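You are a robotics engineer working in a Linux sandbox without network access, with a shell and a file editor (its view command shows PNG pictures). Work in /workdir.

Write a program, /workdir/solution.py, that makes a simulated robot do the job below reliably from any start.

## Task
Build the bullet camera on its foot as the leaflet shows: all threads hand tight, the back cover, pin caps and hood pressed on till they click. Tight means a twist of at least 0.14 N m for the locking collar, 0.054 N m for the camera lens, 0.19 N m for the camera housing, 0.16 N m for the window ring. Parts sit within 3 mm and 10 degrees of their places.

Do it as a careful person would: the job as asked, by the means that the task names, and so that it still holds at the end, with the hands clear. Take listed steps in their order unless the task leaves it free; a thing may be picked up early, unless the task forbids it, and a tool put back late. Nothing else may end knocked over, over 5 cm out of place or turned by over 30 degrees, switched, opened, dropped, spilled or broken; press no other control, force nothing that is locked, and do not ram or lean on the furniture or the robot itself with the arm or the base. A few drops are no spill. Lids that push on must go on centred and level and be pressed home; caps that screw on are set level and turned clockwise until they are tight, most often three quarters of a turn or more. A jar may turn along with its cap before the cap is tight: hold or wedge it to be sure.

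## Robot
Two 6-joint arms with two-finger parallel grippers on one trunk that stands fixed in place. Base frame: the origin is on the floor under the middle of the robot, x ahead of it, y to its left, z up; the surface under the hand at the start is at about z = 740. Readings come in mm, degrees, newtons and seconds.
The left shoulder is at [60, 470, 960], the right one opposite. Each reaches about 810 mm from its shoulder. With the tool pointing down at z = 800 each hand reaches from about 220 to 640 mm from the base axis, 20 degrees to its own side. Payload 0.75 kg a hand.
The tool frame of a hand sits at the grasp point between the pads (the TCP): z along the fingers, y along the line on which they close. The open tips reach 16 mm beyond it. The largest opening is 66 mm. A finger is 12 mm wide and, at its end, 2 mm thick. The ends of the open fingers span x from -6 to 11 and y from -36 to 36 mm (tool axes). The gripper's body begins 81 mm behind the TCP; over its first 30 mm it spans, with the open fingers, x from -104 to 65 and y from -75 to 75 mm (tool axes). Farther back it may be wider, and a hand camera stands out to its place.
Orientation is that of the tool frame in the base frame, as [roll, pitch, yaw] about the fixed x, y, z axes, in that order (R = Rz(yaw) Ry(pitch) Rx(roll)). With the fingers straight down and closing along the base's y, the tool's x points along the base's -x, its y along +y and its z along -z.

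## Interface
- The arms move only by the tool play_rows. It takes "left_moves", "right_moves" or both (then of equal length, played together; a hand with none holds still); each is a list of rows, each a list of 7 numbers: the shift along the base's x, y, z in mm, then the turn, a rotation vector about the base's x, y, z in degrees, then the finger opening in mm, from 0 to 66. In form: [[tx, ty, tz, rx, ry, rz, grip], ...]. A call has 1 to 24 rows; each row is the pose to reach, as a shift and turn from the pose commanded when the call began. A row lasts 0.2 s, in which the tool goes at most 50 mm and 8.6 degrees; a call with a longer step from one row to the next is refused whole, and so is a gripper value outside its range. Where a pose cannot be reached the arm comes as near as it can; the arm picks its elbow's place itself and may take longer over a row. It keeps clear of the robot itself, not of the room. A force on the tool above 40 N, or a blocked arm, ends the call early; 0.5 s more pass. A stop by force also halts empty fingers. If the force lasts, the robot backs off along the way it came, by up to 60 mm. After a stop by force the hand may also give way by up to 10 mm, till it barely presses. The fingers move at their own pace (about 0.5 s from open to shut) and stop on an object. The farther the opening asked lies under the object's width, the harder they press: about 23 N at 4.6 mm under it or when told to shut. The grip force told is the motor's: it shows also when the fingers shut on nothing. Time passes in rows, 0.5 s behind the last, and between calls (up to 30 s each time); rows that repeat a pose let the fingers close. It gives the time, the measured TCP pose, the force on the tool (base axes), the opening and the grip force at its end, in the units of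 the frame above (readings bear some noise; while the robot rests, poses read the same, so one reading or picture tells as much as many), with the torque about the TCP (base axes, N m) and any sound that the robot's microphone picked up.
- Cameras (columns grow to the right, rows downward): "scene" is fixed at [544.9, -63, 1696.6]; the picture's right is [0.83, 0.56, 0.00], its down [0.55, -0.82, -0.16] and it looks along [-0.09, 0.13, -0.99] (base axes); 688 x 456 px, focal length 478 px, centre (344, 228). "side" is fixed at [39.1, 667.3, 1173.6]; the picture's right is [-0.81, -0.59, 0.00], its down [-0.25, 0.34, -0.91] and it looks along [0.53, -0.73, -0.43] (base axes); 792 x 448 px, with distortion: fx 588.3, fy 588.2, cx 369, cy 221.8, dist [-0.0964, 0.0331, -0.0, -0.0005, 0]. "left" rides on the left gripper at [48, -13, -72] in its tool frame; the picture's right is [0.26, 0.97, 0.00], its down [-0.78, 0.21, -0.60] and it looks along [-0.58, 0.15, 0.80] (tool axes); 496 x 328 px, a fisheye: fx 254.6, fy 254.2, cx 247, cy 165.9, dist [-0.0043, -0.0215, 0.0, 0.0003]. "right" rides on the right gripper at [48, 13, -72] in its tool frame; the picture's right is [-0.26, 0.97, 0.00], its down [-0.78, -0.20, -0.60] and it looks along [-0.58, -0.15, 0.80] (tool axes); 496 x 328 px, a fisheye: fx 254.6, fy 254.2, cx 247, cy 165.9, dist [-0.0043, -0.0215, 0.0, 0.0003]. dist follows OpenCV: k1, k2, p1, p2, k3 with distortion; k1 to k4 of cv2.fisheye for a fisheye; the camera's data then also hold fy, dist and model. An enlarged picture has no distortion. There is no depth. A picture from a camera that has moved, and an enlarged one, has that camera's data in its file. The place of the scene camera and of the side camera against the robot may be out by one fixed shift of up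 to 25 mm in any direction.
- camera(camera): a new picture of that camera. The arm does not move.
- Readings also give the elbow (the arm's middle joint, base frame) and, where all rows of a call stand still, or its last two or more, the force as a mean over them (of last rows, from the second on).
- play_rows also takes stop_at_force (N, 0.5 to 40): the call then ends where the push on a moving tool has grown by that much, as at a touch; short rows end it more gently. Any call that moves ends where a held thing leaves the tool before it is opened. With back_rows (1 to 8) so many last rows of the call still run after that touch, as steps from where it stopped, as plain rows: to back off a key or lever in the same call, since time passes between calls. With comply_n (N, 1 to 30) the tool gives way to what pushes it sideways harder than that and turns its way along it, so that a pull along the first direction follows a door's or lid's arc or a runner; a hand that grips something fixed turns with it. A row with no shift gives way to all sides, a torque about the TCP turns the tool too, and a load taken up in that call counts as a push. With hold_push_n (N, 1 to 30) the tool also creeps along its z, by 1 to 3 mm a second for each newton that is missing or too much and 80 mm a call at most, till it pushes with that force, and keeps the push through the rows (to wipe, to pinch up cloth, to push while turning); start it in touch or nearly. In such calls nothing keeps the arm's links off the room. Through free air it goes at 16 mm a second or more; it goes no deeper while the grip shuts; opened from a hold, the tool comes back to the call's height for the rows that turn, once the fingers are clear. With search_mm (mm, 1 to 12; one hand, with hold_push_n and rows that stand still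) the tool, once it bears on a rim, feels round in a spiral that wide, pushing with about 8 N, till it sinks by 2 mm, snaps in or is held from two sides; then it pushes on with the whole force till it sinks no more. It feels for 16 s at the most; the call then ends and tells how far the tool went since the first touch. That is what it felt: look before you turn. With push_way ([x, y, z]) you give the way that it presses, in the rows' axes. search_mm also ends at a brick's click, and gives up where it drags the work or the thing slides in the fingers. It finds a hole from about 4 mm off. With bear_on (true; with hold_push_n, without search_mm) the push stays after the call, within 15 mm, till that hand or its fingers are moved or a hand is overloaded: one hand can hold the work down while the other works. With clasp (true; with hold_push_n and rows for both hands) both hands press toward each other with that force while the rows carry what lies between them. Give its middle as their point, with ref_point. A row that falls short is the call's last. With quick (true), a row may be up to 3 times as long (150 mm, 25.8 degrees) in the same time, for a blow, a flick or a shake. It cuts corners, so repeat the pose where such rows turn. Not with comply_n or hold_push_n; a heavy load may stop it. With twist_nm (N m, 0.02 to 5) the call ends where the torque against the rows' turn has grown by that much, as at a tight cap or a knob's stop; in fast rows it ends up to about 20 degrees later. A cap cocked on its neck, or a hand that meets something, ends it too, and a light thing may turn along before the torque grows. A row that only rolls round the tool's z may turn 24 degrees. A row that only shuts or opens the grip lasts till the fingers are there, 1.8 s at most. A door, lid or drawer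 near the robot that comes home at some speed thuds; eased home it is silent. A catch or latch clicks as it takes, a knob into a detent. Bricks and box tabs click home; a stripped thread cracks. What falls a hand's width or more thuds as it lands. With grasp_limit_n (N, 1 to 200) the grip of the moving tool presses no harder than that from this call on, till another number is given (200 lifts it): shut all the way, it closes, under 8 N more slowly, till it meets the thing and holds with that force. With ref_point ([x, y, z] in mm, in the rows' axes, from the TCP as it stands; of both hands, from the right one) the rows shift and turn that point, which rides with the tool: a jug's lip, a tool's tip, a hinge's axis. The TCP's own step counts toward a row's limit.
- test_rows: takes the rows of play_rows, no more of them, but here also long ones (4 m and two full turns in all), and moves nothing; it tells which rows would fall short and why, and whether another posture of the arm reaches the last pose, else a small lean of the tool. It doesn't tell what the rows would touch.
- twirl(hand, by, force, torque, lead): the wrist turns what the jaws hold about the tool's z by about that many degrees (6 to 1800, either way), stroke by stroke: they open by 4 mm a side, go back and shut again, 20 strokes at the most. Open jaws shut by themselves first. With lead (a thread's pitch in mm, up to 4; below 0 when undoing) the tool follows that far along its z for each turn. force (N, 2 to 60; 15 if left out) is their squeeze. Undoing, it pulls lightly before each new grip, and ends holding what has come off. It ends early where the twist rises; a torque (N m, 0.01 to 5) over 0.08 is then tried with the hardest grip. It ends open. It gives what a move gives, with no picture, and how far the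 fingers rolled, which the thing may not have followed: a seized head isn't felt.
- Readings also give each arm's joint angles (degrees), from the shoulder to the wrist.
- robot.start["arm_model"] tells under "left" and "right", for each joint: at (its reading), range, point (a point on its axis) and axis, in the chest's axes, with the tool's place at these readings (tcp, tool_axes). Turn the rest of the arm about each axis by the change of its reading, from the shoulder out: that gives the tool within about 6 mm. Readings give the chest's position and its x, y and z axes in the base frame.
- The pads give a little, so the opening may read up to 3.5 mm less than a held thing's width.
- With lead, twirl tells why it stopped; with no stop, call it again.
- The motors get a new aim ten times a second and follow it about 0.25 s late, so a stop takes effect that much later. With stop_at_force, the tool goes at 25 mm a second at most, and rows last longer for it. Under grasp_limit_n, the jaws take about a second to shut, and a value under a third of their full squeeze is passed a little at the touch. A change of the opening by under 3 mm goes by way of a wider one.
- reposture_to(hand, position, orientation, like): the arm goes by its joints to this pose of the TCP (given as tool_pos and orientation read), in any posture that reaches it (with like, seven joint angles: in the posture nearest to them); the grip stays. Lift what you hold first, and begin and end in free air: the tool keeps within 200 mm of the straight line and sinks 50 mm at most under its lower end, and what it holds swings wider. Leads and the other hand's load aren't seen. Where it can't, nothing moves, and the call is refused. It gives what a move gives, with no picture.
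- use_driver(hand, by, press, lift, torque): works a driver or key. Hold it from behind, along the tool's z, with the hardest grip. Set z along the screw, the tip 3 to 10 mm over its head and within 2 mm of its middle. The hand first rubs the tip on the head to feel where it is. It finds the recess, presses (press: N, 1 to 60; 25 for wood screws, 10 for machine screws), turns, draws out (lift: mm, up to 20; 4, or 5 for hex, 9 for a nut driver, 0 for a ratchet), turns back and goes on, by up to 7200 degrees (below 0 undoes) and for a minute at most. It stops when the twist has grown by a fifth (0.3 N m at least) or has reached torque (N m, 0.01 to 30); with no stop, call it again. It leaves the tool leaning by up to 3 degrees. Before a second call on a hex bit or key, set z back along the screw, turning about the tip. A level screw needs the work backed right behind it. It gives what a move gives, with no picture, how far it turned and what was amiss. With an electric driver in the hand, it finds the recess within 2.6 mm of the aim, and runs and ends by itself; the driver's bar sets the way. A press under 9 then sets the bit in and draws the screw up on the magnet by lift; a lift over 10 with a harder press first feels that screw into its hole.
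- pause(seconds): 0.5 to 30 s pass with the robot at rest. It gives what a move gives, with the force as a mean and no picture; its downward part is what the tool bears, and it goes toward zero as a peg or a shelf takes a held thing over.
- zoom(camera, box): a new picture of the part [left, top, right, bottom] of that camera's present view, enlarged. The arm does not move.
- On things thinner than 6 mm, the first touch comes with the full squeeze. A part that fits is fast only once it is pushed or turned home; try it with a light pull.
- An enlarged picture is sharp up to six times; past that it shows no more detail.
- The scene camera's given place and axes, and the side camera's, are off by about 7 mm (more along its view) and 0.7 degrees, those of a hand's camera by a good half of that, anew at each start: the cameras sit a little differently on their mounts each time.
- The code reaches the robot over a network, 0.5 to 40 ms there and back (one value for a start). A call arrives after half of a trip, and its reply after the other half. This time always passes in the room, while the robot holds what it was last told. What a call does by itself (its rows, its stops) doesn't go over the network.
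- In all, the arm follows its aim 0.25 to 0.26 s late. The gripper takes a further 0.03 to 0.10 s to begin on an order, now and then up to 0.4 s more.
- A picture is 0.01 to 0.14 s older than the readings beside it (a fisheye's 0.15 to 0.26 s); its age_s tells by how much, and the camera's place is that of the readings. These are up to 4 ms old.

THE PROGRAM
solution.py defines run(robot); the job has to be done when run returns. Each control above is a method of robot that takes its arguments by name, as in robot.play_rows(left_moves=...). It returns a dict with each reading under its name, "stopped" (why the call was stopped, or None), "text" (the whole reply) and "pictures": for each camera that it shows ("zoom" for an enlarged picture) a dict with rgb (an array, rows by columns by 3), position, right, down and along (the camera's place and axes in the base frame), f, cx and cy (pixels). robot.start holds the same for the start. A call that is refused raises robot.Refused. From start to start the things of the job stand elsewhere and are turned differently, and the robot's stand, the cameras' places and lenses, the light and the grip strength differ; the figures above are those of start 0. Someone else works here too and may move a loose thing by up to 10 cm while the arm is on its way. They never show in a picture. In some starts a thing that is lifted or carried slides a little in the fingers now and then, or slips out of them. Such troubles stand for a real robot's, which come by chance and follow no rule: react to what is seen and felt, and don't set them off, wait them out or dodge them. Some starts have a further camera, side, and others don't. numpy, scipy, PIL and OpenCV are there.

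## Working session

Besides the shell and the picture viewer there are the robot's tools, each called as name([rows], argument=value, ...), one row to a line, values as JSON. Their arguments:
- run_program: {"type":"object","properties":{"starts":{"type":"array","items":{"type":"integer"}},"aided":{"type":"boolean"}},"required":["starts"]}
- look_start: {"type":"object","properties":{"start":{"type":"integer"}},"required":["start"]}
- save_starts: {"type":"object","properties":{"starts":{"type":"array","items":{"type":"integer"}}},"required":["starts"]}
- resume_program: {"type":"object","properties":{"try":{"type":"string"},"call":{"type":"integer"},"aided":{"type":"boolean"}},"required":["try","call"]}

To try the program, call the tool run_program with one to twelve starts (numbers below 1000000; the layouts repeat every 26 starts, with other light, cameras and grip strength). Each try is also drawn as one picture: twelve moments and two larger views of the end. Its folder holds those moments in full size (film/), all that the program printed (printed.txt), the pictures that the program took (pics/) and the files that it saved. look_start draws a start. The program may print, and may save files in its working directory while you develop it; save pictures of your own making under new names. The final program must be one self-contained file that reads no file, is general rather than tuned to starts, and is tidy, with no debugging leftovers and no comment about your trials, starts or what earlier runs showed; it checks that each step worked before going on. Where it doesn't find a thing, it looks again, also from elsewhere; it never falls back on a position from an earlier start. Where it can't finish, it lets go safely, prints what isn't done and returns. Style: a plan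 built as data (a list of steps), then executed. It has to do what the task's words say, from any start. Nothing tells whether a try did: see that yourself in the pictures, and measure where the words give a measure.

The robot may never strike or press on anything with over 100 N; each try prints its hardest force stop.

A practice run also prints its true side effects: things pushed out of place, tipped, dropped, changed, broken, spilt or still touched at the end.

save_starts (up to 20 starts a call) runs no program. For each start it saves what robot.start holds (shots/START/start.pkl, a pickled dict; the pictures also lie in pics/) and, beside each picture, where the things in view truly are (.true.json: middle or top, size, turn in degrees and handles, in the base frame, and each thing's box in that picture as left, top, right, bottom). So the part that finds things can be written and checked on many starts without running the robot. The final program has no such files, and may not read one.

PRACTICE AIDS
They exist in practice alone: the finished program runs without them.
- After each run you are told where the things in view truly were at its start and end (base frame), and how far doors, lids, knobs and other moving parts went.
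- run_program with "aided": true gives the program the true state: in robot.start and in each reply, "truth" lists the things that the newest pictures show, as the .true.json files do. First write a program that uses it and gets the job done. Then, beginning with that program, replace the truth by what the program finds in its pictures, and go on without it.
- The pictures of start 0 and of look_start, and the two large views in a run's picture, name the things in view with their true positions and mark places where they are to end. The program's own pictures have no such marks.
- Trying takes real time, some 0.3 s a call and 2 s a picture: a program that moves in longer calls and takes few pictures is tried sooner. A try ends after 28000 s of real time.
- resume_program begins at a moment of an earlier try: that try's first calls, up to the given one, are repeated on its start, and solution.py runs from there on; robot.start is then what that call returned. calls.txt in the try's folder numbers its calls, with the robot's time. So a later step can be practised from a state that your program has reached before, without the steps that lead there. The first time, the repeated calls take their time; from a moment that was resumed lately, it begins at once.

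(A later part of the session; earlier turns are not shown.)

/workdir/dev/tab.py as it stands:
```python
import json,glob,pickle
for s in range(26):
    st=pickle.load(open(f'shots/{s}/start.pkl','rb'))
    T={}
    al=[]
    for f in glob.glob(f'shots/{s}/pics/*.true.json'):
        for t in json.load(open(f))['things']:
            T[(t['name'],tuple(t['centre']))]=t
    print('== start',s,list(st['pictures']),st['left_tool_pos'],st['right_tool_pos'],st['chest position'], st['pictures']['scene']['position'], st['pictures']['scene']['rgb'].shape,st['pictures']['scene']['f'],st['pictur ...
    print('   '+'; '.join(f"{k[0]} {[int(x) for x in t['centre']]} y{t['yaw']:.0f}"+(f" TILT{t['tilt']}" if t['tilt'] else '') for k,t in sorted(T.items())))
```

```bash
cd /workdir && cat dev/kin.py dev/x_play.py dev/cal1.py dev/draw.py dev/build.py dev/loc1.py; cat dev/mont.py dev/plot.py
```

```text
import numpy as np
from scipy.spatial.transform import Rotation as Rot
def rot(v):
    return Rot.from_rotvec(np.radians(np.asarray(v,float))).as_matrix()
def rotvec(R):
    return np.degrees(Rot.from_matrix(R).as_rotvec())
def pose(R,p):
    T=np.eye(4);T[:3,:3]=R;T[:3,3]=p;return T
def inv(T):
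    return pose(T[:3,:3].T,-T[:3,:3].T@T[:3,3])
def read_pose(r,h):
    return pose(Rot.from_euler('xyz',r[h+'_orientation'],degrees=True).as_matrix(),r[h+'_tool_pos'])
IDX=[0,1,3,4,5,6]
class Chain:
    def __init__(s,m,chest):
        s.at=np.array(m['at'])[IDX]; s.pt=np.array(m['point'])[IDX]+chest; s.ax=np.array(m['axis'])[IDX]
        s.ax/=np.linalg.norm(s.ax,axis=1)[:,None]
        U,_,V=np.linalg.svd(np.array(m['tool_axes']).T)
        s.T0=pose(U@V,np.array(m['tcp'])+chest); s.rng=np.array(m['range'])[IDX]
    def fk(s,q,jac=False):
        T=np.eye(4);A=[];P=[]
        for i in range(6):
            A.append(T[:3,:3]@s.ax[i]);P.append(T[:3,:3]@s.pt[i]+T[:3,3])
            R=rot(s.ax[i]*(q[i]-s.at[i])); T=T@pose(R,s.pt[i]-R@s.pt[i])
        T=T@s.T0
        if not jac: return T
        A=np.array(A);P=np.array(P)
        return T,np.vstack([np.cross(A,T[:3,3]-P).T*np.pi/180,A.T])
    def ik(s,T,q):
        q=np.array(q,float)
        for _ in range(50):
            F,J=s.fk(q,True); e=np.r_[T[:3,3]-F[:3,3],rotvec(T[:3,:3]@F[:3,:3].T)]
            d=np.linalg.solve(J.T@J+1e-4*np.eye(6),J.T@e); q+=d*min(1,20/ (abs(d).max()+1e-9))
            if abs(d).max()<1e-4:break
        return q
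def tool(p,yaw,tilt,roll=0):
    """fingers point outward along yaw by tilt; camera on the near side when roll=0"""
    return pose(rot([0,0,yaw])@rot([0,-tilt,0])@np.diag([-1.,1,-1])@rot([0,0,roll]),p)
class Arm:
    def __init__(s,robot,h):
        s.robot=robot;s.h=h;s.r=robot.start;s.cmd=read_pose(s.r,h);s.grip=66
        s.chain=Chain(robot.start['arm_model'][h],np.array([0,0,960.]))
    @property
    def T(s): return read_pose(s.r,s.h)
    @property
    def q(s): return np.array(s.r[s.h+'_joint angles'])[IDX]
    def rows(s,Ts,grip=None,**kw):
        if grip is not None:s.grip=grip
        for i in range(0,len(Ts),24):
            c=Ts[i:i+24]
            rows=[[*(T[:3,3]-s.cmd[:3,3]),*rotvec(T[:3,:3]@s.cmd[:3,:3].T),s.grip] for T in c]
            s.r=s.robot.play_rows(**{s.h+'_moves':[[float(x) for x in r] for r in rows]},**kw); s.cmd=c[-1]
            if s.r['stopped']: print('STOP',s.r['text'])
        return s.r
    def go(s,T,grip=None,step=40,ang=8,**kw):
        d=T[:3,3]-s.cmd[:3,3];w=rotvec(T[:3,:3]@s.cmd[:3,:3].T)
        n=int(max(1,np.ceil(np.linalg.norm(d)/step),np.ceil(np.linalg.norm(w)/ang)))
        return s.rows([pose(rot(w*k/n)@s.cmd[:3,:3],s.cmd[:3,3]+d*k/n) for k in range(1,n+1)],grip,**kw)
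import cv2
def cam_pose(p):
    R=np.array([p['right'],p['down'],p['along']]).T; U,_,V=np.linalg.svd(R)
    return pose(U@V,p['position'])
def project(p,X,T=None):
    T=cam_pose(p) if T is None else T
    c=(np.atleast_2d(X)-T[:3,3])@T[:3,:3]
    if p.get('model')=='fisheye':
        r=np.hypot(c[:,0],c[:,1])+1e-9; th=np.arctan2(r,c[:,2]);k=p['dist']
        d=th*(1+k[0]*th**2+k[1]*th**4+k[2]*th**6+k[3]*th**8)/r; x,y=c[:,0]*d,c[:,1]*d
    else:
        x,y=c[:,0]/c[:,2],c[:,1]/c[:,2]
        if 'dist' in p:
            k=p['dist'];r2=x*x+y*y;g=1+k[0]*r2+k[1]*r2**2+k[4]*r2**3
            x,y=x*g+2*k[2]*x*y+k[3]*(r2+2*x*x),y*g+k[2]*(r2+2*y*y)+2*k[3]*x*y
    return np.c_[p['f']*x+p['cx'],p.get('fy',p['f'])*y+p['cy']]
def zoom_at(robot,cam,X,size,base=None):
    p=base or robot.start['pictures'][cam]; u=project(p,X)[0]; d=np.linalg.norm(np.array(X)-p['position'])
    H,W=p['rgb'].shape[:2]; h=size/d*p['f']/2; w=h*(W/H if cam in('scene','side') else 1)
    box=[max(0,u[0]-w),max(0,u[1]-h),min(W,u[0]+w),min(H,u[1]+h)]
    return robot.zoom(camera=cam,box=[float(b) for b in box])['pictures']['zoom']
def Rz(a):
    c,s=np.cos(np.radians(a)),np.sin(np.radians(a));return np.array([[c,-s,0],[s,c,0],[0,0,1]])
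def Ry(a):
    c,s=np.cos(np.radians(a)),np.sin(np.radians(a));return np.array([[c,0,s],[0,1,0],[-s,0,c]])
def afk(q,sg):
    """analytic: sg=+1 left"""
    R=Rz(-sg*q[0]); p=np.array([60,470*sg,960.])
    R=R@Ry(q[1]); p=p+R@[60,0,300]
    R=R@Ry(q[2]); p=p+R@[0,0,300]
    R=R@Rz(-sg*q[3])@Ry(q[4])@Rz(-sg*q[5])
    return pose(R,p+R@[0,0,200])
LT=199.45; LO=59.55
def afk(q,sg):
    R=Rz(-sg*q[0]); p=np.array([60,470*sg,960.])
    R=R@Ry(q[1]); p=p+R@[LO,0,300]
    R=R@Ry(q[2]); p=p+R@[0,0,300]
    R=R@Rz(-sg*q[3])@Ry(q[4])@Rz(-sg*q[5])
    return pose(R,p+R@[0,0,LT])
def aik(T,sg):
    w=T[:3,3]-LT*T[:3,2]-[60,470*sg,960.]
    q0=-sg*np.degrees(np.arctan2(w[1],w[0])); r=np.hypot(w[0],w[1]); d=np.hypot(r,w[2])
    a=np.hypot(LO,300); off=np.degrees(np.arctan2(LO,300))
    bend=np.degrees(np.arccos(np.clip((d*d-a*a-300**2)/(2*a*300),-1,1)))
    up=np.degrees(np.arctan2(r,w[2])-np.arctan2(300*np.sin(np.radians(bend)),a+300*np.cos(np.radians(bend))))
    q1=up-off;q2=bend+off
    M=(Rz(-sg*q0)@Ry(q1+q2)).T@T[:3,:3]
    q4=np.degrees(np.arccos(M[2,2])); q3=-sg*np.degrees(np.arctan2(M[1,2],M[0,2])); q5=-sg*np.degrees(np.arctan2(M[2,1],-M[2,0]))
    return np.array([q0,q1,q2,q3,q4,q5])
def ajac(q,sg):
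    T=afk(q,sg);J=np.zeros((6,6))
    for j in range(6):
        d=np.zeros(6);d[j]=1e-3;U=afk(q+d,sg)
        J[:3,j]=(U[:3,3]-T[:3,3])/1e-3;J[3:,j]=rotvec(U[:3,:3]@T[:3,:3].T)/1e-3
    return J
def torques(q,sg,F,M):
    J=ajac(q,sg);return J[:3].T@np.array(F)*180/np.pi/1000+J[3:].T@np.array(M)
import pickle,sys
sys.path.insert(0,'/workdir/dev')
from kin import Arm as A0, read_pose
def run(robot):
    log=[];pics=[]
    rng=np.random.default_rng(1)
    tr={t['name']:t for t in robot.start['truth']}
    A={}
    for h,sg in(('left',1),('right',-1)):
        a=A[h]=A0(robot,h); T=tool_pose([330,sg*330,1000],0,0)
        a.r=robot.reposture_to(hand=h,position=list(T[:3,3]),orientation=[180,0,180]); a.cmd=T
    for h,sg in(('left',1),('right',-1)):
        a=A[h]; S=pose([60,470*sg,960])
        for p,yaw,tilt in [((330,330,900),-20,0),((420,150,900),-40,0),((420,150,880),-40,20),((500,50,880),-43,25),((540,20,900),-43,36),((560,250,880),-24,5),((330,0,900),-60,10),((300,330,860),-30,0)]:
            T=tool_pose([p[0],sg*p[1],p[2]],sg*yaw,tilt); q=inverse(inv(S)@T,sg)
            a.go(T)
            for d in (1,-1):
                for k in (-2.5,0,None):
                    qa=q+(k or 0)*d*np.array([1,1,-1,1,1,1])
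                    r=a.go(S@forward(qa,sg)[0]); log.append((h,qa,d,k,inverse(inv(S)@read_pose(r,h),sg),r[h+'_force'],r[h+'_moment'],r['time']))
        T=tool_pose([400,sg*100,930],-sg*30,0); a.go(T)
        for g in (66,45,30,16,9,0):
            a.go(T,g); r=a.go(T,g)
            pics.append((h,r[h+'_grip_width'],read_pose(r,h),robot.camera(camera=h)['pictures'][h],robot.zoom(camera=h,box=[140,20,380,260])['pictures']['zoom']))
        a.go(tool_pose([330,sg*330,1000],0,0),66)
    pickle.dump((robot.start,log,pics),open('log.pkl','wb'))
import sys,pickle
sys.path.insert(0,'/workdir/dev')
from draw import *
from scipy.optimize import least_squares
def brd():
    s=Shape(1.5).lathe([(0,8),(22.5,8),(22.5,9.6),(0,9.6)])
    for k in(-17,17): s.circle(2,9.6,(0,k))
    return s
def kit0():
    s=Shape(1.5)
    c=[(-210,-300,0),(110,-300,0),(110,300,0),(-210,300,0)]
    for i in range(4): s.line(c[i],c[i-1])
    for (x,y) in ((-45,235),(-135,235),(-135,155)):
        s.lathe([(0,8),(22.5,8),(22.5,9.6),(0,9.6)],(x,y))
        for k in(-17,17): s.circle(2,9.6,(x,y+k))
    s.lathe([(25.2,8),(28,8),(28,12),(25.2,12)],(45,231))
    return s
cyl=lambda r,h,ri=0:Shape(1).lathe([(ri,0),(r,0),(r,h),(ri,h)])
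M={'short spacer':cyl(4.5,11,2),'pin cap':cyl(4.5,11.6),'locking collar':cyl(15,12,10.3),'sealing ring':Shape(1.5).lathe([(25.2,8),(28,8),(28,12),(25.2,12)]),'camera housing':cyl(28,54,25)}
for n in('power','sensor','infrared'):M[n+' board']=brd()
def calib(L,d):
    C=camera_pose(L[0][2]);cor=[]
    for n,t,p in L:
        if n in M and not t['tilt']:
            T=pose((*t['centre'][:2],750 if t['foot_top_z'][0]>745 else 740)); v=View(p,C)
            P,tn,_=v.edges_of(M[n],T)
            if len(P)<10: continue
            u,nn=v.normals(apply(T,P),tn); s,sc=best_shift(v,u,nn,130)
            X=np.array(t['centre']); cor.append((v.lens,X,v.pixels(X)+s))
    def res(x): return np.concatenate([project(l,apply(inv(nudged(C,x)),X))-u for l,X,u in cor]+[x/[5,5,5,.5,.5,.5]])
    x=least_squares(res,np.zeros(6),loss='soft_l1').x; x=least_squares(res,x,loss='cauchy',f_scale=3).x
    C=nudged(C,x)
    views=[View(l[2],C) for l in L]
    T0=pose(np.array([530,20,750.])+d)
    f=fit(kit0(),views,T0,[20,20,20,1,1,1],reaches=(8,7,5,5,4,3,2.5,2,2))
    return T0@inv(f.T)@C,f
if __name__=='__main__':
    cal={}
    for s in (2,16,4):
        st,log=pickle.load(open(f'/workdir/runs/010_start{s}/log.pkl','rb'))
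        tr={t['name']:t for t in st['truth']}; d=np.array(tr['sensor board']['centre'])-[395,255,763]
        for cam in('scene','side'):
            L=[l[1:] for l in log if l[0]==cam and l[1]!='all']
            C,f=calib(L,d)
            print(s,cam,d,gap(camera_pose(L[0][2]),C).round(2),round(f.share,2),f.count,C[:3,3].round())
            cal[s,cam]=C,L,d
    st,log=pickle.load(open(f'/workdir/runs/006_start12/log.pkl','rb'))
    tr={t['name']:t for t in st['truth']}; d=np.array(tr['sensor board']['centre'])-[395,255,763]
    C,f=calib(log[:17],d); print(12,d,gap(camera_pose(log[0][2]),C).round(2),round(f.share,2),f.count,C[:3,3].round())
    cal[12,'scene']=C,log[:17],d
    pickle.dump(cal,open('/tmp/cal.pkl','wb'))
import numpy as np,cv2
from lib import *
from show import show
def overlay(view,items,scale=1,crop=None,others=(),col=None):
    """items: [(shape,T)]"""
    im=cv2.resize(view.rgb,None,fx=scale,fy=scale,interpolation=cv2.INTER_CUBIC) if scale!=1 else view.rgb.copy()
    im=np.ascontiguousarray(im)
    allp=[]
    for k,(s,T) in enumerate(items):
        oth=[o for j,o in enumerate(items) if j!=k]+list(others)
        p,t,g=view.edges_of(s,T,oth)
        if not len(p): continue
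        u,n=view.normals(apply(T,p),t@T[:3,:3].T)
        o,c=view.offsets(u,n,2)
        for a,oo,cc in zip(u,o,c):
            q=((a+.5)*scale-.5)
            cv2.circle(im,(int(round(q[0]*8)),int(round(q[1]*8))),5,(0,255,0) if cc>0 and abs(oo)<1.3 else (255,0,255),-1,cv2.LINE_AA,3)
        allp.append(u)
    if crop and allp:
        u=allp[0]*scale; c=(u.min(0)+u.max(0))/2; x0,y0=[int(max(0,min(c[i]-crop/2,im.shape[1-i]-crop))) for i in(0,1)]
        im=im[y0:y0+crop,x0:x0+crop]
    return im
import sys,glob,os
src=sorted(glob.glob('/workdir/src/*.py'))
def cat(files): return '\n\n'.join(open(f).read().rstrip()+'\n' for f in files)
lib=[f for f in src if not os.path.basename(f).startswith('z_')]
open('/workdir/dev/lib.py','w').write(cat(lib))
if len(sys.argv)>1:
    extra=[f for f in src if os.path.basename(f).startswith('z_')] if sys.argv[1]=='final' else sys.argv[1:]
    open('/workdir/solution.py','w').write(cat(lib+extra))
import sys,pickle,time
sys.path.insert(0,'/workdir/dev')
from draw import *
from kin import read_pose,IDX
W=Shape().include(SHAPES['kit'],pose()).include(SHAPES['foot'],pose())
for n,at in(('seal',(45,231,8)),('power',(-45,235,8)),('sensor',(-135,235,8)),('infrared',(-135,155,8))): W.include(SHAPES[n],pose(at))
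class MV(View):
    mask=None
    def within(s,px,margin=3):
        ok=View.within(s,px,margin)
        if s.mask is not None:
            q=np.clip(px.round().astype(int),0,[495,327]); ok&=~s.mask[q[...,1],q[...,0]]
        return ok
def localise(v,K,C0,search=30):
    best=None
    for roll in (0,-2,2):
        C=C0@turn(z=roll); v.T=C
        # shape frame moved to the camera so that nudges turn about the camera
        f=fit(W,[v],K,[15,15,15,3,3,3],search=search,reaches=(10,8,6,5,4,3))
        f=fit(W,[v],f.T,[15,15,15,3,3,3],reaches=(4,3,2.5,2,2))
        if best is None or f.share>best[0].share: best=f,K@inv(f.T)@C
        if f.share>.75: break
    return best
if __name__=='__main__':
    out=[];ims=[]
    for s in range(6):
        st,log=pickle.load(open(f'/workdir/runs/005_start{s}/log.pkl','rb'))
        tr={t['name']:t for t in st['truth']}; d=np.array(tr['sensor board']['centre'])-[395,255,763]
        K=pose(np.array([530,20,750.])+d)
        for h in('left','right'):
            L=[l for l in log if l[0]==h]
            mx=np.percentile([l[3]['rgb'].max(2) for l in L],80,axis=0); mask=cv2.dilate((mx<75).astype(np.uint8),np.ones((5,5)))>0
            prev=np.eye(4);sh=[]
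            for _,Tc,r,p in L:
                C0=camera_pose(p); v=MV(p,C0); v.mask=mask
                f,C=localise(v,K,C0@prev)
                if f.share<.6:
                    f2,C2=localise(v,K,C0,45)
                    if f2.share>f.share:f,C=f2,C2
                if f.share>.6: prev=inv(C0)@C
                out.append(dict(s=s,h=h,q=np.array(r[h+'_joint angles'])[IDX],Tc=Tc,T=read_pose(r,h),C0=C0,C=C,share=f.share,n=f.count,W=f.weight,K=K,F=r[h+'_force'],M=r[h+'_moment'])); sh.append(round(f.share,2))
                if s==0 and h=='left': v.T=C; ims.append(overlay(v,[(W,K)]))
            print(s,h,sh)
    pickle.dump(out,open('/tmp/loc1.pkl','wb')); show([ims[i] for i in (0,1,6,11)],cols=2,scale=1.3)
import sys
from PIL import Image, ImageDraw
def mont(files,out,cols=2,scale=1.0,label=True):
    ims=[Image.open(f).convert('RGB') for f in files]
    ims=[i.resize((int(i.width*scale),int(i.height*scale)),Image.LANCZOS) for i in ims]
    w=max(i.width for i in ims);h=max(i.height for i in ims)
    rows=(len(ims)+cols-1)//cols
    M=Image.new('RGB',(w*cols,h*rows))
    for k,i in enumerate(ims):
        if label: ImageDraw.Draw(i).text((3,3),'/'.join(files[k].split('/')[-3:]),fill=(255,255,0))
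        M.paste(i,((k%cols)*w,(k//cols)*h))
    M.save(out)
if __name__=='__main__':
    mont(sys.argv[4:],sys.argv[1],int(sys.argv[2]),float(sys.argv[3]))
import numpy as np,cv2
COL=[(220,40,40),(30,140,30),(40,40,220),(200,140,0),(150,0,170),(0,160,170),(0,0,0),(130,130,130)]
def plot(series,title='',w=480,h=300,dots=True,line=True):
    im=np.full((h,w,3),255,np.uint8)
    X=np.concatenate([np.asarray(s[0],float) for s in series]);Y=np.concatenate([np.asarray(s[1],float) for s in series])
    x0,x1,y0,y1=X.min(),X.max()+1e-9,Y.min(),Y.max()+1e-9
    f=lambda x,y:(int(45+(x-x0)/(x1-x0)*(w-55)),int(h-20-(y-y0)/(y1-y0)*(h-40)))
    for k in range(5):
        y=y0+(y1-y0)*k/4;x=x0+(x1-x0)*k/4
        cv2.line(im,f(x0,y),f(x1,y),(225,225,225));cv2.putText(im,'%.3g'%y,(0,f(x0,y)[1]),0,.35,(0,0,0))
        cv2.line(im,f(x,y0),f(x,y1),(225,225,225));cv2.putText(im,'%.3g'%x,(f(x,y0)[0]-15,h-5),0,.35,(0,0,0))
    for k,s in enumerate(series):
        P=[f(x,y) for x,y in zip(s[0],s[1])]
        if line:
            for a,b in zip(P,P[1:]):cv2.line(im,a,b,COL[k%8],1,16)
        if dots:
            for a in P:cv2.circle(im,a,2,COL[k%8],-1)
    cv2.putText(im,title,(60,12),0,.45,(0,0,0));return im
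```

```bash
cd /workdir && cat dev/fing2.py; python dev/tab.py | head -60; ls start0/pics shots/0 shots/0/pics
```

```text
import sys,pickle
sys.path.insert(0,'/workdir/dev')
from draw import *
from fing1 import calib
from scipy.optimize import least_squares
np.set_printoptions(linewidth=200,suppress=True,precision=2)
def lines(p):
    zt,x0,x1,xa,xb,y0,t,w,xo,xob,zv,xv=p; zb=-30
    return [((x0,y0,zt),(xa,y0+zv,zb)),((x0,y0,zt),(x1,y0+xv,zt)),((x1,y0,zt),(xb,y0,zb)),((xo,t,zt),(xob,w,zb)),((x1,y0,zt),(xo,t,zt))]
def pts(p,i,sy,g,n=24):
    a,b=np.array(lines(p)[i]); n=n if i in(0,2,3) else 6 if i==1 else 2; t=np.linspace(.08,.92,n)[:,None] if i!=4 else np.array([[.4],[.6]])
    P=(a+t*(b-a)+[0,g/2,0])*[1,sy,1]; return P,np.tile(unit((b-a)*[1,sy,1]),(len(P),1))
p=np.array([15,-.5,9.5,-11,24,0,2,18,9.5,24,0,0.]); p0=p.copy()
A=[]
for s in (0,2,3,5):
    st,log,pics=pickle.load(open(f'/workdir/runs/011_start{s}/log.pkl','rb'))
    for h in('left','right'):
        c=calib(s,h); A.append((c.mount,np.linalg.cholesky(c.covariance[18:,18:]+np.diag([.5,.5,.5,.1,.1,.1])**2),[(q[1],View(q[4],c.mount),inv(camera_pose(q[3]))@camera_pose(q[4])) for q in pics if q[0]==h]))
x=np.r_[p,np.zeros(48)]
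for it,reach in enumerate((8,6,4,3,3)):
    O=[]
    for k,(M,L,V) in enumerate(A):
        Mk=nudged(M,x[12+6*k:18+6*k])
        for g,v,rel in V:
            v.T=Mk@rel
            for sy in(1,-1):
                sh=np.zeros(2)
                if sy*v.T[1,3]>g/2-4 or g<5: continue
                if it==0:
                    PP=[pts(x[:12],i,sy,g) for i in(0,1,1,3)]; u,n=v.normals(np.vstack([a for a,b in PP]),np.vstack([b for a,b in PP])); k_=v.within(u); sh=best_shift(v,u[k_],n[k_],25)[0]
                for i in (0,1,3):
                    P,t=pts(x[:12],i,sy,g); u,n=v.normals(P,t); u=u+sh; o,c=v.offsets(u,n,reach)
                    # keep only outline edges: bright on one side, dark on the other
                    e=u+o[:,None]*n; a=v.sample(v.rgb,(e+3*n)[:,None])[:,0].max(1); b=v.sample(v.rgb,(e-3*n)[:,None])[:,0].max(1)
                    m=v.within(u)&(c>.5)&(np.maximum(a,b)>110)&(np.minimum(a,b)<80)
                    face=sy*v.T[1,3]<g/2
                    if i in(0,1) and not face and i==1: m&=False
                    if m.sum()>2: O.append((k,v,rel,g,sy,i,m,e[m],n[m]))
    def res(x,raw=False):
        Ms=[nudged(A[k][0],x[12+6*k:18+6*k]) for k in range(8)]
        R=[((project(v.lens,apply(inv(Ms[k]@rel),pts(x[:12],i,sy,g)[0][m]))-e)*n).sum(1) for k,v,rel,g,sy,i,m,e,n in O]
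        if raw: return R
        return np.concatenate([r*.3 for r in R]+[np.linalg.solve(A[k][1],x[12+6*k:18+6*k]) for k in range(8)]+[(x[:12]-p0)/[3,3,3,3,3,3,3,3,3,3,3,3]])
    x=least_squares(res,x,loss='cauchy',f_scale=reach*.15,max_nfev=8).x if reach>0 else x
R=res(x,True); print(x[:12]); print(x[12:].reshape(8,6))
for i in (0,1,3):
    r=np.concatenate([r for r,o in zip(R,O) if o[5]==i]); print(i,len(r),np.median(abs(r)),(abs(r)<1).mean())
ims=[]
for k,j in((0,0),(0,2),(0,4),(5,0),(5,3),(5,5)):
    g,v,rel=A[k][2][j]; v.T=nudged(A[k][0],x[12+6*k:18+6*k])@rel; im=(255*(v.rgb/255.)**.6).astype(np.uint8)
    for sy in(1,-1):
        for i in range(4):
            for u in v.pixels(pts(x[:12],i,sy,g)[0]): cv2.circle(im,(int(u[0]*8),int(u[1]*8)),8,[(255,0,0),(0,255,0),(255,255,0),(255,0,255)][i],-1,16,3)
    ims.append(im)
show(ims,cols=3); pickle.dump([nudged(A[k][0],x[12+6*k:18+6*k]) for k in range(8)],open('/tmp/mounts2.pkl','wb'))
== start 0 ['scene', 'right', 'left', 'side'] [319.9, 151.0, 1013.6] [341.5, -85.6, 1035.9] [-0.1, 0.1, 960.0] [ 544.9  -63.  1696.6] (456, 688, 3) 478.2 (328, 496, 3) 254.6
   back cover [448, 90, 788] y-46; camera housing [293, 36, 772] y152 TILT12; camera lens [592, -82, 763] y124; infrared board [395, 175, 762] y-90; locking collar [457, 325, 754] y-105 TILT39; pin cap [395, -297, 746] y66; pin cap [583, -24, 756] y-91; power board [485, 255, 763] y-90; sealing ring [575, 251, 760] y-90; sensor board [395, 255, 763] y-90; short spacer [321, 106, 755] y12; short spacer [349, 309, 755] y-35; short spacer [572, 88, 755] y-71; short spacer [587, 1, 755] y-150; sun hood [569, -169, 773] y66; window ring [497, -69, 758] y-19
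== start 1 ['scene', 'right', 'left', 'side'] [428.5, 398.9, 994.3] [286.6, -20.0, 996.8] [0.1, -0.1, 959.9] [ 101.2  126.7 1694.4] (456, 688, 3) 617.3 (328, 496, 3) 254.6
   back cover [476, 25, 788] y92; camera housing [634, 95, 777] y-98; camera lens [329, 20, 763] y-37; infrared board [395, 275, 762] y-90; locking collar [580, 424, 754] y-77 TILT41; pin cap [414, 146, 756] y-96; pin cap [650, -144, 744] y-95 TILT88; power board [485, 355, 763] y-90; sealing ring [575, 351, 760] y-90; sensor board [395, 355, 763] y-90; short spacer [305, 54, 745] y-94; short spacer [339, 57, 755] y-86; short spacer [345, 88, 755] y106; short spacer [523, 303, 755] y148; sun hood [609, -67, 773] y-41; window ring [370, -154, 758] y15
== start 2 ['scene', 'right', 'left', 'side'] [310.5, 169.8, 1052.0] [330.8, -123.6, 1030.4] [0.0, 0.2, 960.1] [ 637.5  213.3 1640.7] (456, 688, 3) 556.5 (328, 496, 3) 254.6
   back cover [613, 113, 788] y-88; camera housing [325, -219, 777] y92; camera lens [463, -140, 763] y60; infrared board [395, 175, 762] y-90; locking collar [538, -119, 756] y-149; pin cap [340, -168, 756] y-104; pin cap [455, 31, 756] y123; power board [485, 255, 763] y-90; sealing ring [575, 251, 760] y-90; sensor board [395, 255, 763] y-90; short spacer [353, 65, 755] y-36; short spacer [354, 287, 755] y67; short spacer [491, -38, 755] y-168; short spacer [610, -89, 755] y-68; sun hood [562, -191, 773] y-105; window ring [322, -39, 758] y133
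== start 3 ['scene', 'right', 'left', 'side'] [391.1, 225.7, 1033.2] [328.7, -127.6, 1002.3] [0.0, -0.0, 960.1] [ 459.5  -95.7 1702.3] (456, 688, 3) 447.6 (328, 496, 3) 254.6
   back cover [565, 177, 788] y-13; camera foot [530, 20, 771] y-90; camera housing [598, -108, 777] y-19; camera kit board [480, 20, 752] y-90; camera lens [533, -149, 763] y87; infrared board [395, 175, 762] y-90; locking collar [444, -142, 756] y-36; pin cap [538, -290, 744] y179 TILT88; power board [485, 255, 763] y-90; sealing ring [575, 251, 760] y-90; sensor board [395, 255, 763] y-90; short spacer [295, 153, 745] y-26; short spacer [497, -133, 755] y-38; short spacer [582, -42, 755] y41; sun hood [418, 50, 773] y-137; window ring [367, -233, 758] y95
== start 4 ['scene', 'right', 'left', 'side'] [321.6, 147.1, 1006.8] [322.7, -143.5, 1061.1] [-0.1, 0.1, 960.0] [ 709.1  186.2 1714.5] (456, 688, 3) 577.5 (328, 496, 3) 254.6
   back cover [291, 187, 769] y56 TILT45; camera housing [305, -32, 774] y-165 TILT16; camera lens [679, -187, 748] y-17 TILT90; infrared board [395, 225, 762] y-90; locking collar [503, 9, 756] y158; pin cap [312, 260, 744] y-81 TILT90; pin cap [626, -222, 756] y-178; power board [485, 305, 763] y-90; sealing ring [575, 301, 760] y-90; sensor board [395, 305, 763] y-90; short spacer [294, 366, 745] y-104; short spacer [326, -121, 755] y46; short spacer [418, -8, 755] y90; short spacer [582, 44, 755] y52; sun hood [535, -210, 773] y-4; window ring [491, -72, 758] y-3
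== start 5 ['scene', 'right', 'left', 'side'] [386.1, 287.8, 1018.9] [280.1, -69.1, 1058.7] [0.0, 0.3, 959.9] [ 243.8 -205.  1694.3] (456, 688, 3) 470.7 (328, 496, 3) 254.6
   back cover [612, 61, 788] y-47; camera housing [345, -210, 777] y1; camera lens [311, 161, 753] y45; infrared board [395, 175, 762] y-90; locking collar [290, 212, 746] y-79; pin cap [327, -121, 756] y178; pin cap [579, -77, 756] y39; power board [485, 255, 763] y-90; sealing ring [575, 251, 760] y-90; sensor board [395, 255, 763] y-90; short spacer [340, 312, 755] y65; short spacer [394, -225, 755] y-144; short spacer [436, 285, 755] y42; short spacer [612, 167, 755] y106; sun hood [526, -203, 773] y111; window ring [397, -64, 758] y140
== start 6 ['scene', 'right', 'left', 'side'] [275.4, 90.0, 1053.3] [362.0, -207.8, 994.8] [-0.0, 0.1, 960.0] [ 321.8 -114.6 1744.8] (456, 688, 3) 499.6 (328, 496, 3) 254.6
   back cover [364, 3, 778] y88; camera housing [444, -296, 777] y88; camera lens [659, -199, 763] y89; infrared board [445, 125, 762] y-90; locking collar [366, -187, 754] y-105 TILT41; pin cap [468, 52, 756] y-128; pin cap [520, -27, 756] y-14; power board [535, 205, 763] y-90; sealing ring [625, 201, 760] y-90; sensor board [445, 205, 763] y-90; short spacer [383, -284, 755] y-85; short spacer [446, -164, 755] y-80; short spacer [530, -337, 744] y148 TILT90; short spacer [645, 262, 755] y-156; sun hood [614, -288, 773] y91; window ring [361, -92, 755] y-173 TILT19
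== start 7 ['scene', 'right', 'left', 'side'] [434.5, 332.2, 1040.1] [334.7, -109.5, 988.3] [-0.0, -0.2, 959.9] [ 231.8  162.1 1756.2] (456, 688, 3) 493.0 (328, 496, 3) 254.6
   back cover [651, 286, 778] y82; camera housing [292, -111, 772] y-149 TILT11; camera lens [416, -94, 763] y21; infrared board [395, 175, 762] y-90; locking collar [340, 41, 756] y-63; pin cap [326, 198, 756] y-113; pin cap [410, 90, 756] y-9; power board [485, 255, 763] y-90; sealing ring [575, 251, 760] y-90; sensor board [395, 255, 763] y-90; short spacer [287, 4, 745] y174; short spacer [348, 109, 755] y127; short spacer [400, -197, 755] y139; short spacer [475, 359, 745] y42; sun hood [633, -269, 770] y173 TILT14; window ring [486, -98, 758] y46
== start 8 ['scene', 'right', 'left', 'side'] [324.7, 139.7, 994.5] [312.3, -166.3, 1055.5] [0.2, -0.1, 959.9] [ -28.3 -231.  2024.1] (456, 688, 3) 626.4 (328, 496, 3) 254.6
   back cover [303, 80, 778] y-105; camera housing [330, -101, 777] y-116; camera lens [304, -170, 753] y168; infrared board [395, 125, 762] y-90; locking collar [468, -33, 756] y30; pin cap [481, -298, 756] y-52; pin cap [545, 70, 756] y64; power board [485, 205, 763] y-90; sealing ring [575, 201, 760] y-90; sensor board [395, 205, 763] y-90; short spacer [288, 28, 745] y-9; short spacer [458, 135, 755] y-133; short spacer [515, -77, 755] y83; short spacer [576, -20, 755] y-173; sun hood [601, -285, 773] y-16; window ring [312, -259, 756] y76 TILT21
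== start 9 ['scene', 'right', 'left', 'side'] [357.9, 215.8, 1030.8] [336.5, -105.7, 1015.6] [0.1, 0.1, 960.0] [ 260.6 -106.  1735.7] (456, 688, 3) 413.7 (328, 496, 3) 254.6
   back cover [322, 174, 788] y20; camera housing [331, -94, 777] y-17; camera lens [413, -113, 763] y-51; infrared board [395, 175, 762] y-90; locking collar [330, 2, 756] y167; pin cap [301, -175, 746] y-172; pin cap [445, 167, 756] y155; power board [485, 255, 763] y-90; sealing ring [575, 251, 760] y-90; sensor board [395, 255, 763] y-90; short spacer [347, 96, 755] y-21; short spacer [462, 140, 755] y-97; short spacer [476, 0, 755] y23; short spacer [614, 192, 755] y20; sun hood [383, -263, 773] y79; window ring [597, -105, 758] y-60
== start 10 ['scene', 'right', 'left', 'side'] [354.7, 221.1, 1070.6] [394.7, -131.2, 962.2] [0.1, 0.1, 959.9] [ 294.7  -41.7 1713.5] (456, 688, 3) 405.9 (328, 496, 3) 254.6
   back cover [620, 59, 788] y-38; camera housing [619, -66, 777] y13; camera lens [516, -75, 763] y77; infrared board [395, 175, 762] y-90; locking collar [506, 316, 756] y74; pin cap [303, -111, 746] y-7; pin cap [309, -155, 744] y113 TILT88; power board [485, 255, 763] y-90; sealing ring [575, 251, 760] y-90; sensor board [395, 255, 763] y-90; short spacer [291, 278, 745] y-32; short spacer [296, 102, 745] y93; short spacer [352, 139, 755] y-94; short spacer [412, -189, 755] y82; sun hood [387, 43, 773] y177; window ring [384, -254, 758] y66
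== start 11 ['scene', 'right', 'left', 'side'] [339.8, 97.4, 1007.6] [368.5, -196.2, 1009.3] [0.0, -0.0, 960.1] [ 115.2 -436.7 1987.6] (456, 688, 3) 626.4 (328, 496, 3) 254.6
   back cover [329, -142, 788] y-5; camera housing [522, -260, 777] y19; camera lens [461, -399, 753] y57; infrared board [395, 75, 762] y-90; locking collar [311, 136, 752] y140 TILT27; pin cap [296, 45, 746] y-26; pin cap [375, -37, 756] y8; power board [485, 155, 763] y-90; sealing ring [575, 151, 760] y-90; sensor board [395, 155, 763] y-90; short spacer [307, -277, 745] y-30; short spacer [520, 26, 755] y-108; short spacer [564, 98, 755] y128; short spacer [634, -111, 755] y87; sun hood [392, -328, 773] y166; window ring [411, -108, 758] y-47
== start 12 ['scene', 'right', 'left', 'side'] [428.2, 395.9, 995.1] [342.8, -80.4, 998.7] [0.1, -0.1, 959.9] [ 318.5 -702.5 1071.6] (456, 688, 3) 626.4 (328, 496, 3) 254.6
   back cover [576, 203, 788] y-56; camera housing [461, -140, 777] y105; camera lens [435, -60, 763] y-175; infrared board [395, 275, 762] y-90; locking collar [289, 279, 746] y-146; pin cap [391, -150, 756] y-8; pin cap [627, -186, 746] y78; power board [485, 355, 763] y-90; sealing ring [575, 351, 760] y-90; sensor board [395, 355, 763] y-90; short spacer [352, 248, 755] y50; short spacer [399, -120, 755] y110; short spacer [482, 52, 755] y20; short spacer [549, -60, 755] y-144; sun hood [367, 96, 773] y-154; window ring [328, -64, 758] y152
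== start 13 ['scene', 'right', 'left', 'side'] [365.4, 202.3, 1042.8] [343.9, -74.4, 1000.2] [0.1, 0.0, 960.1] [ 645.2  183.5 2053.3] (456, 688, 3) 626.4 (328, 496, 3) 254.6
   back cover [509, 4, 788] y24; camera housing [433, -171, 777] y-90; camera lens [446, 300, 763] y-43; infrared board [395, 275, 762] y-90; locking collar [501, -121, 756] y-12; pin cap [493, -169, 756] y7; pin cap [508, -195, 746] y-39; power board [485, 355, 763] y-90; sealing ring [575, 351, 760] y-90; sensor board [395, 355, 763] y-90; short spacer [296, 81, 745] y-68; short spacer [329, -122, 755] y-71; short spacer [464, -87, 755] y-86; short spacer [593, -48, 755] y172; sun hood [355, -45, 773] y117; window ring [310, 140, 755] y83 TILT19
== start 14 ['scene', 'right', 'left', 'side'] [343.3, 238.7, 1048.3] [335.1, -108.5, 995.0] [0.1, 0.1, 959.9] [ 241.7  -18.6 1732.6] (456, 688, 3) 476.7 (328, 496, 3) 254.6
   back cover [295, 143, 778] y-154; camera housing [306, -197, 774] y-17 TILT17; camera lens [324, -103, 763] y-50; infrared board [395, 175, 762] y-90; locking collar [472, -170, 756] y55; pin cap [394, 73, 756] y152; pin cap [599, 157, 756] y-123; power board [485, 255, 763] y-90; sealing ring [575, 251, 760] y-90; sensor board [395, 255, 763] y-90; short spacer [343, 29, 755] y-166; short spacer [356, 88, 755] y-54; short spacer [609, 73, 755] y120; short spacer [632, -214, 755] y-105; sun hood [478, -253, 773] y116; window ring [564, -138, 758] y-101
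== start 15 ['scene', 'right', 'left', 'side'] [305.1, 179.7, 1080.3] [335.2, -109.3, 1040.2] [0.2, 0.0, 960.0] [ 180.4 -226.3 1712.8] (456, 688, 3) 511.9 (328, 496, 3) 254.6
   back cover [582, 112, 788] y6; camera housing [539, -147, 777] y19; camera kit board [480, 20, 752] y-90; camera lens [619, -207, 763] y95; infrared board [395, 175, 762] y-90; locking collar [361, 89, 756] y136; pin cap [332, -97, 756] y-107; pin cap [455, -158, 756] y35; power board [485, 255, 763] y-90; sealing ring [575, 251, 760] y-90; sensor board [395, 255, 763] y-90; short spacer [293, 100, 745] y-100; short spacer [307, 238, 744] y-88 TILT90; short spacer [650, 269, 745] y21; sun hood [540, -261, 773] y95; window ring [440, 75, 758] y-103
== start 16 ['scene', 'right', 'left', 'side'] [403.8, 213.5, 985.1] [277.0, -81.3, 1063.9] [-0.0, 0.1, 960.2] [ 230.8 -783.  1069. ] (456, 688, 3) 626.4 (328, 496, 3) 254.6
   back cover [327, 46, 788] y85; camera housing [507, 122, 777] y126; camera lens [490, -92, 763] y149; infrared board [395, 175, 762] y-90; locking collar [391, -110, 756] y-30; pin cap [347, 220, 756] y-9; pin cap [440, -219, 756] y157; power board [485, 255, 763] y-90; sealing ring [575, 251, 760] y-90; sensor board [395, 255, 763] y-90; short spacer [357, -219, 755] y27; short spacer [469, 188, 755] y-79; short spacer [490, -189, 755] y148; short spacer [545, 197, 755] y-178; sun hood [514, -264, 773] y-14; window ring [619, -18, 758] y49
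== start 17 ['scene', 'right', 'left', 'side'] [321.9, 146.9, 1026.2] [330.7, -123.8, 1045.3] [-0.1, -0.0, 960.0] [ 213.2  -53.  1713.5] (456, 688, 3) 440.6 (328, 496, 3) 254.6
   back cover [298, -56, 778] y9; camera housing [597, -227, 777] y80; camera lens [609, -56, 763] y14; infrared board [395, 75, 762] y-90; locking collar [309, -147, 752] y-131 TILT25; pin cap [326, 12, 756] y-153; pin cap [605, -115, 756] y148; power board [485, 155, 763] y-90; sealing ring [575, 151, 760] y-90; sensor board [395, 155, 763] y-90; short spacer [291, 146, 745] y-115; short spacer [413, 253, 745] y-147; short spacer [436, -359, 755] y124; short spacer [481, -364, 755] y81; sun hood [495, -283, 773] y-10; window ring [304, -230, 754] y46 TILT16
== start 18 ['scene', 'right', 'left', 'side'] [322.8, 143.2, 1002.7] [316.8, -157.8, 1027.2] [-0.0, -0.1, 960.1] [ -21.1  -65.6 2019.3] (456, 688, 3) 626.4 (328, 496, 3) 254.6
   back cover [433, 238, 778] y83; camera foot [530, -80, 771] y-90; camera housing [575, 10, 777] y-7; camera kit board [480, -80, 752] y-90; camera lens [542, -373, 763] y-88; infrared board [395, 75, 762] y-90; locking collar [455, -87, 756] y-102; pin cap [344, -109, 756] y-46; pin cap [437, 82, 756] y178; power board [485, 155, 763] y-90; sealing ring [575, 151, 760] y-90; sensor board [395, 155, 763] y-90; sun hood [327, -201, 773] y158; window ring [566, -253, 758] y13
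== start 19 ['scene', 'right', 'left', 'side'] [282.6, 63.7, 1057.2] [308.2, -173.2, 1079.5] [0.2, 0.1, 959.9] [ 271.6 -105.6 1713.3] (456, 688, 3) 447.2 (328, 496, 3) 254.6
   back cover [629, -235, 788] y-7; camera housing [297, -200, 772] y-26 TILT13; camera kit board [480, -80, 752] y-90; camera lens [520, 88, 763] y51; infrared board [395, 75, 762] y-90; locking collar [347, -78, 756] y95; pin cap [427, -193, 756] y-136; pin cap [634, -325, 756] y32; power board [485, 155, 763] y-90; sealing ring [575, 151, 760] y-90; sensor board [395, 155, 763] y-90; short spacer [300, 53, 745] y-57; short spacer [410, -128, 755] y85; short spacer [614, -123, 755] y94; sun hood [540, -291, 773] y61; window ring [528, -192, 758] y-15
== start 20 ['scene', 'right', 'left', 'side'] [315.5, 159.9, 1029.0] [336.3, -105.1, 1013.4] [-0.0, -0.1, 960.0] [ -27.2  -84.4 2009.6] (456, 688, 3) 626.4 (328, 496, 3) 254.6
   back cover [587, 48, 788] y-113; camera housing [343, -278, 777] y122; camera lens [423, -131, 763] y-124; infrared board [395, 75, 762] y-90; locking collar [305, -173, 751] y-59 TILT20; pin cap [333, 62, 756] y-78; pin cap [455, -366, 756] y-23; power board [485, 155, 763] y-90; sealing ring [575, 151, 760] y-90; sensor board [395, 155, 763] y-90; short spacer [336, -98, 755] y150; short spacer [437, 86, 755] y-144; short spacer [537, -153, 755] y127; short spacer [614, -61, 755] y-4; sun hood [625, -184, 773] y96; window ring [542, -355, 758] y27
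== start 21 ['scene', 'right', 'left', 'side'] [354.8, 221.7, 1057.8] [275.2, -86.8, 1073.1] [0.0, -0.0, 960.1] [ 123.2 -145.7 2014.3] (456, 688, 3) 626.4 (328, 496, 3) 254.6
   back cover [622, 72, 788] y-33; camera housing [463, -271, 777] y-156; camera lens [570, -275, 763] y26; infrared board [395, 175, 762] y-90; locking collar [420, 40, 756] y176; pin cap [329, -140, 756] y-148; pin cap [525, 136, 756] y-96; power board [485, 255, 763] y-90; sealing ring [575, 251, 760] y-90; sensor board [395, 255, 763] y-90; short spacer [293, 138, 745] y36; short spacer [298, -112, 745] y72; short spacer [420, -133, 755] y68; short spacer [481, -95, 755] y33; sun hood [565, -215, 773] y-90; window ring [377, -225, 758] y-79
== start 22 ['scene', 'right', 'left', 'side'] [392.9, 138.6, 961.4] [258.8, -129.1, 1091.2] [-0.0, -0.3, 960.0] [ 137.2  -97.5 1711.9] (456, 688, 3) 482.6 (328, 496, 3) 254.6
   back cover [304, 193, 778] y19; camera housing [582, -136, 777] y158; camera lens [287, 77, 753] y89; infrared board [395, 125, 762] y-90; locking collar [506, -98, 756] y-113; pin cap [322, -246, 756] y-69; pin cap [395, -329, 756] y-96; power board [485, 205, 763] y-90; sealing ring [575, 201, 760] y-90; sensor board [395, 205, 763] y-90; short spacer [301, 34, 745] y125; short spacer [365, 50, 755] y-111; short spacer [382, -39, 755] y147; short spacer [422, 18, 755] y-52; sun hood [531, -296, 773] y-161; window ring [326, -104, 758] y-97
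== start 23 ['scene', 'right', 'left', 'side'] [385.8, 159.2, 962.2] [263.3, -119.2, 1076.3] [0.1, 0.1, 960.0] [ 525.5   65.5 1765.7] (456, 688, 3) 539.0 (328, 496, 3) 254.6
   back cover [568, -127, 788] y177; camera housing [544, -213, 777] y-70; camera kit board [480, 70, 752] y-90; camera lens [494, 228, 763] y168; infrared board [395, 225, 762] y-90; locking collar [549, 132, 756] y-154; pin cap [290, 112, 746] y125; power board [485, 305, 763] y-90; sealing ring [575, 301, 760] y-90; sensor board [395, 305, 763] y-90; short spacer [296, -109, 745] y53; short spacer [327, -100, 755] y-69; short spacer [329, -26, 755] y51; short spacer [590, 64, 755] y-154; sun hood [669, -206, 769] y48 TILT10; window ring [388, -158, 758] y27
== start 24 ['scene', 'right', 'left', 'side'] [354.6, 221.3, 1019.5] [345.0, -67.9, 989.7] [0.0, 0.0, 959.9] [ 194.4  -63.5 1725.3] (456, 688, 3) 626.4 (328, 496, 3) 254.6
   back cover [619, 57, 788] y6; camera housing [357, 14, 777] y60; camera lens [524, 107, 763] y9; infrared board [395, 175, 762] y-90; locking collar [647, 142, 753] y75 TILT32; pin cap [298, -62, 746] y55; pin cap [460, 147, 756] y-50; power board [485, 255, 763] y-90; sealing ring [575, 251, 760] y-90; sensor board [395, 255, 763] y-90; short spacer [353, 142, 755] y87; short spacer [475, 33, 755] y53; short spacer [622, -169, 755] y-111; short spacer [637, -26, 755] y150; sun hood [541, -121, 773] y62; window ring [637, -236, 758] y77
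== start 25 ['scene', 'right', 'left', 'side'] [322.7, 144.2, 1016.7] [320.5, -148.3, 1033.1] [0.1, -0.2, 959.9] [ 291.  -173.2 1683. ] (456, 688, 3) 503.2 (328, 496, 3) 254.6
   back cover [628, 125, 788] y-16; camera housing [613, 24, 777] y55; camera lens [623, -127, 763] y173; infrared board [395, 175, 762] y-90; locking collar [557, 107, 756] y60; pin cap [443, -298, 746] y-150; pin cap [564, -49, 756] y91; power board [485, 255, 763] y-90; sealing ring [575, 251, 760] y-90; sensor board [395, 255, 763] y-90; short spacer [323, 88, 755] y104; short spacer [393, -278, 755] y38; short spacer [432, -137, 755] y-161; short spacer [606, 199, 755] y-41; sun hood [586, -194, 773] y73; window ring [412, -11, 758] y120
shots/0:
pics
start.pkl

shots/0/pics:
000_left.json
000_left.png
000_left.true.json
000_right.json
000_right.png
000_right.true.json
000_scene.json
000_scene.png
000_scene.true.json
000_side.json
000_side.png
000_side.true.json

start0/pics:
000_left.json
000_left.png
000_right.json
000_right.png
000_scene.json
000_scene.png
000_side.json
000_side.png
```

View /workdir/start0/pics/000_scene.png

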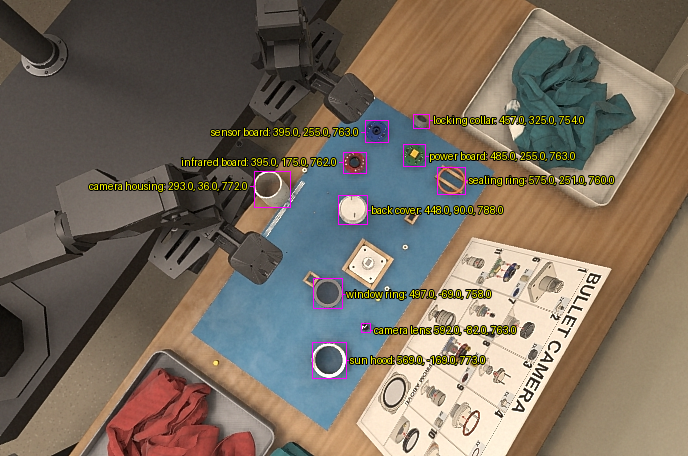

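```bash
cd /workdir && python - <<'E'
import pickle,json
st=pickle.load(open('shots/0/start.pkl','rb'))
print(st.keys()); p=st['pictures']['left']; print({k:v for k,v in p.items() if k!='rgb'})
print(open('shots/0/pics/000_scene.true.json').read()[:900])
E
cat dev/show.py; sed -n 1,25p dev/resid.py; ls runs/011_start0 runs/011_start0/film | head -30; tail -5 runs/011_start0/calls.txt
```

```text
dict_keys(['stopped', 'text', 'time', 'left_tool_pos', 'left_orientation', 'left_force', 'left_moment', 'left_grip_width', 'left_gripper_force', 'left_joint angles', 'left_elbow', 'right_tool_pos', 'right_orientation', 'right_force', 'right_moment', 'right_grip_width', 'right_gripper_force', 'right_joint angles', 'right_elbow', 'chest position', 'chest axes', 'pictures', 'arm_model'])
{'position': array([ 272.7,  137.6, 1086.6]), 'right': array([-0.2509,  0.9678,  0.0183]), 'down': array([0.7838, 0.192 , 0.5906]), 'along': array([ 0.5681,  0.1626, -0.8068]), 'f': 254.6, 'cx': 247.0, 'cy': 165.9, 'fy': 254.2, 'dist': array([-0.0043, -0.0215,  0.    ,  0.0003]), 'model': 'fisheye', 'age_s': 0.212}
{"time_s": 0.0, "things": [{"name": "sealing ring", "centre": [575.0, 251.0, 760.0], "size": [56.0, 56.0, 4.0], "yaw": -90.0, "tilt": 0, "foot_top_z": [758.0, 762.0], "box": [437, 167, 465, 194]}, {"name": "power board", "centre": [485.0, 255.0, 763.0], "size": [45.0, 45.0, 10.0], "yaw": -90.0, "tilt": 0, "foot_top_z": [758.0, 768.0], "box": [403, 144, 425, 166]}, {"name": "sensor board", "centre": [395.0, 255.0, 763.0], "size": [45.0, 45.0, 10.0], "yaw": -90.0, "tilt": 0, "foot_top_z": [758.0, 768.0], "box": [365, 120, 388, 142]}, {"name": "infrared board", "centre": [395.0, 175.0, 762.0], "size": [45.0, 45.0, 9.0], "yaw": -90.0, "tilt": 0, "foot_top_z": [758.0, 767.0], "box": [343, 152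, 366, 173]}, {"name": "short spacer", "centre": [321.0, 106.0, 755.0], "size": [9.0, 9.0, 11.0], "yaw": 12.0, "tilt": 0, "foot_top_z": [750.0, 761.0]}, {"name": "short spacer", "centre": [349.0, 309.0, 7
import numpy as np
from PIL import Image,ImageDraw
def show(ims,out='/tmp/a.png',cols=3,scale=1.0,labels=None):
    ims=[Image.fromarray(np.ascontiguousarray(i)) for i in ims]
    ims=[i.resize((int(i.width*scale),int(i.height*scale)),Image.LANCZOS) for i in ims]
    w=max(i.width for i in ims);h=max(i.height for i in ims)
    M=Image.new('RGB',(w*cols,h*((len(ims)+cols-1)//cols)))
    for k,i in enumerate(ims):
        ImageDraw.Draw(i).text((3,3),str(labels[k] if labels else k),fill=(255,255,0))
        M.paste(i,((k%cols)*w,(k//cols)*h))
    M.save(out)
import sys,pickle,collections
sys.path.insert(0,'/workdir/dev')
from draw import *
NAME={'sealing ring':'seal','power board':'power','sensor board':'sensor','infrared board':'infrared','short spacer':'spacer','locking collar':'collar','back cover':'cover','camera lens':'lens','pin cap':'cap','camera housing':'housing','window ring':'window','sun hood':'hood','foot':'foot','foot plate':'foot'}
class Resid:
    def __init__(s): s.d=collections.defaultdict(list); s.n=collections.Counter()
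    def add(s,name,view,T,others=(),mm=1.2):
        sh=SHAPES[name]; P,t,g=view.edges_of(sh,T,others)
        if not len(P): return
        X=apply(T,P); u,n=view.normals(X,t@T[:3,:3].T); sc=view.scale(X.mean(0)); o,c=view.offsets(u,n,max(2,mm*sc))
        for tag in set(g):
            m=(g==tag); nm=sh.tags[tag]; s.n[name,nm]+=m.sum(); m&=c>0.2
            if not m.any(): continue
            if nm.startswith('line'):
                k=np.abs(t[m][0]).argmax(); D=[np.tile(np.eye(3)[j],(m.sum(),1)) for j in range(3) if j!=k]
            else:
                at=np.array(eval(nm[nm.index('('):])); D=[unit(np.c_[P[m,:2]-at,0*P[m,0]]),np.tile(UP,(m.sum(),1))]
            J=np.stack([((view.pixels(X[m]+.01*d@T[:3,:3].T)-u[m])*n[m]).sum(1)*100 for d in D],1)
            s.d[name,nm].append(np.c_[J,o[m]]/sc)
    def report(s,names=None):
        from scipy.optimize import least_squares
        for k,v in sorted(s.d.items()):
            if names and k[0] not in names: continue
            A=np.vstack(v)
            if len(A)<12: continue
runs/011_start0:
calls.txt
film
film.png
log.pkl
pics
printed.txt
solution.py

runs/011_start0/film:
00_0s.png
01_11s.png
02_23s.png
03_34s.png
04_48s.png
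05_60s.png
06_70s.png
07_81s.png
08_92s.png
09_105s.png
10_118s.png
11_130s.png
162 127.7 s play_rows
163 128.4 s play_rows
164 128.4 s camera
165 128.5 s zoom
166 130.4 s play_rows
```

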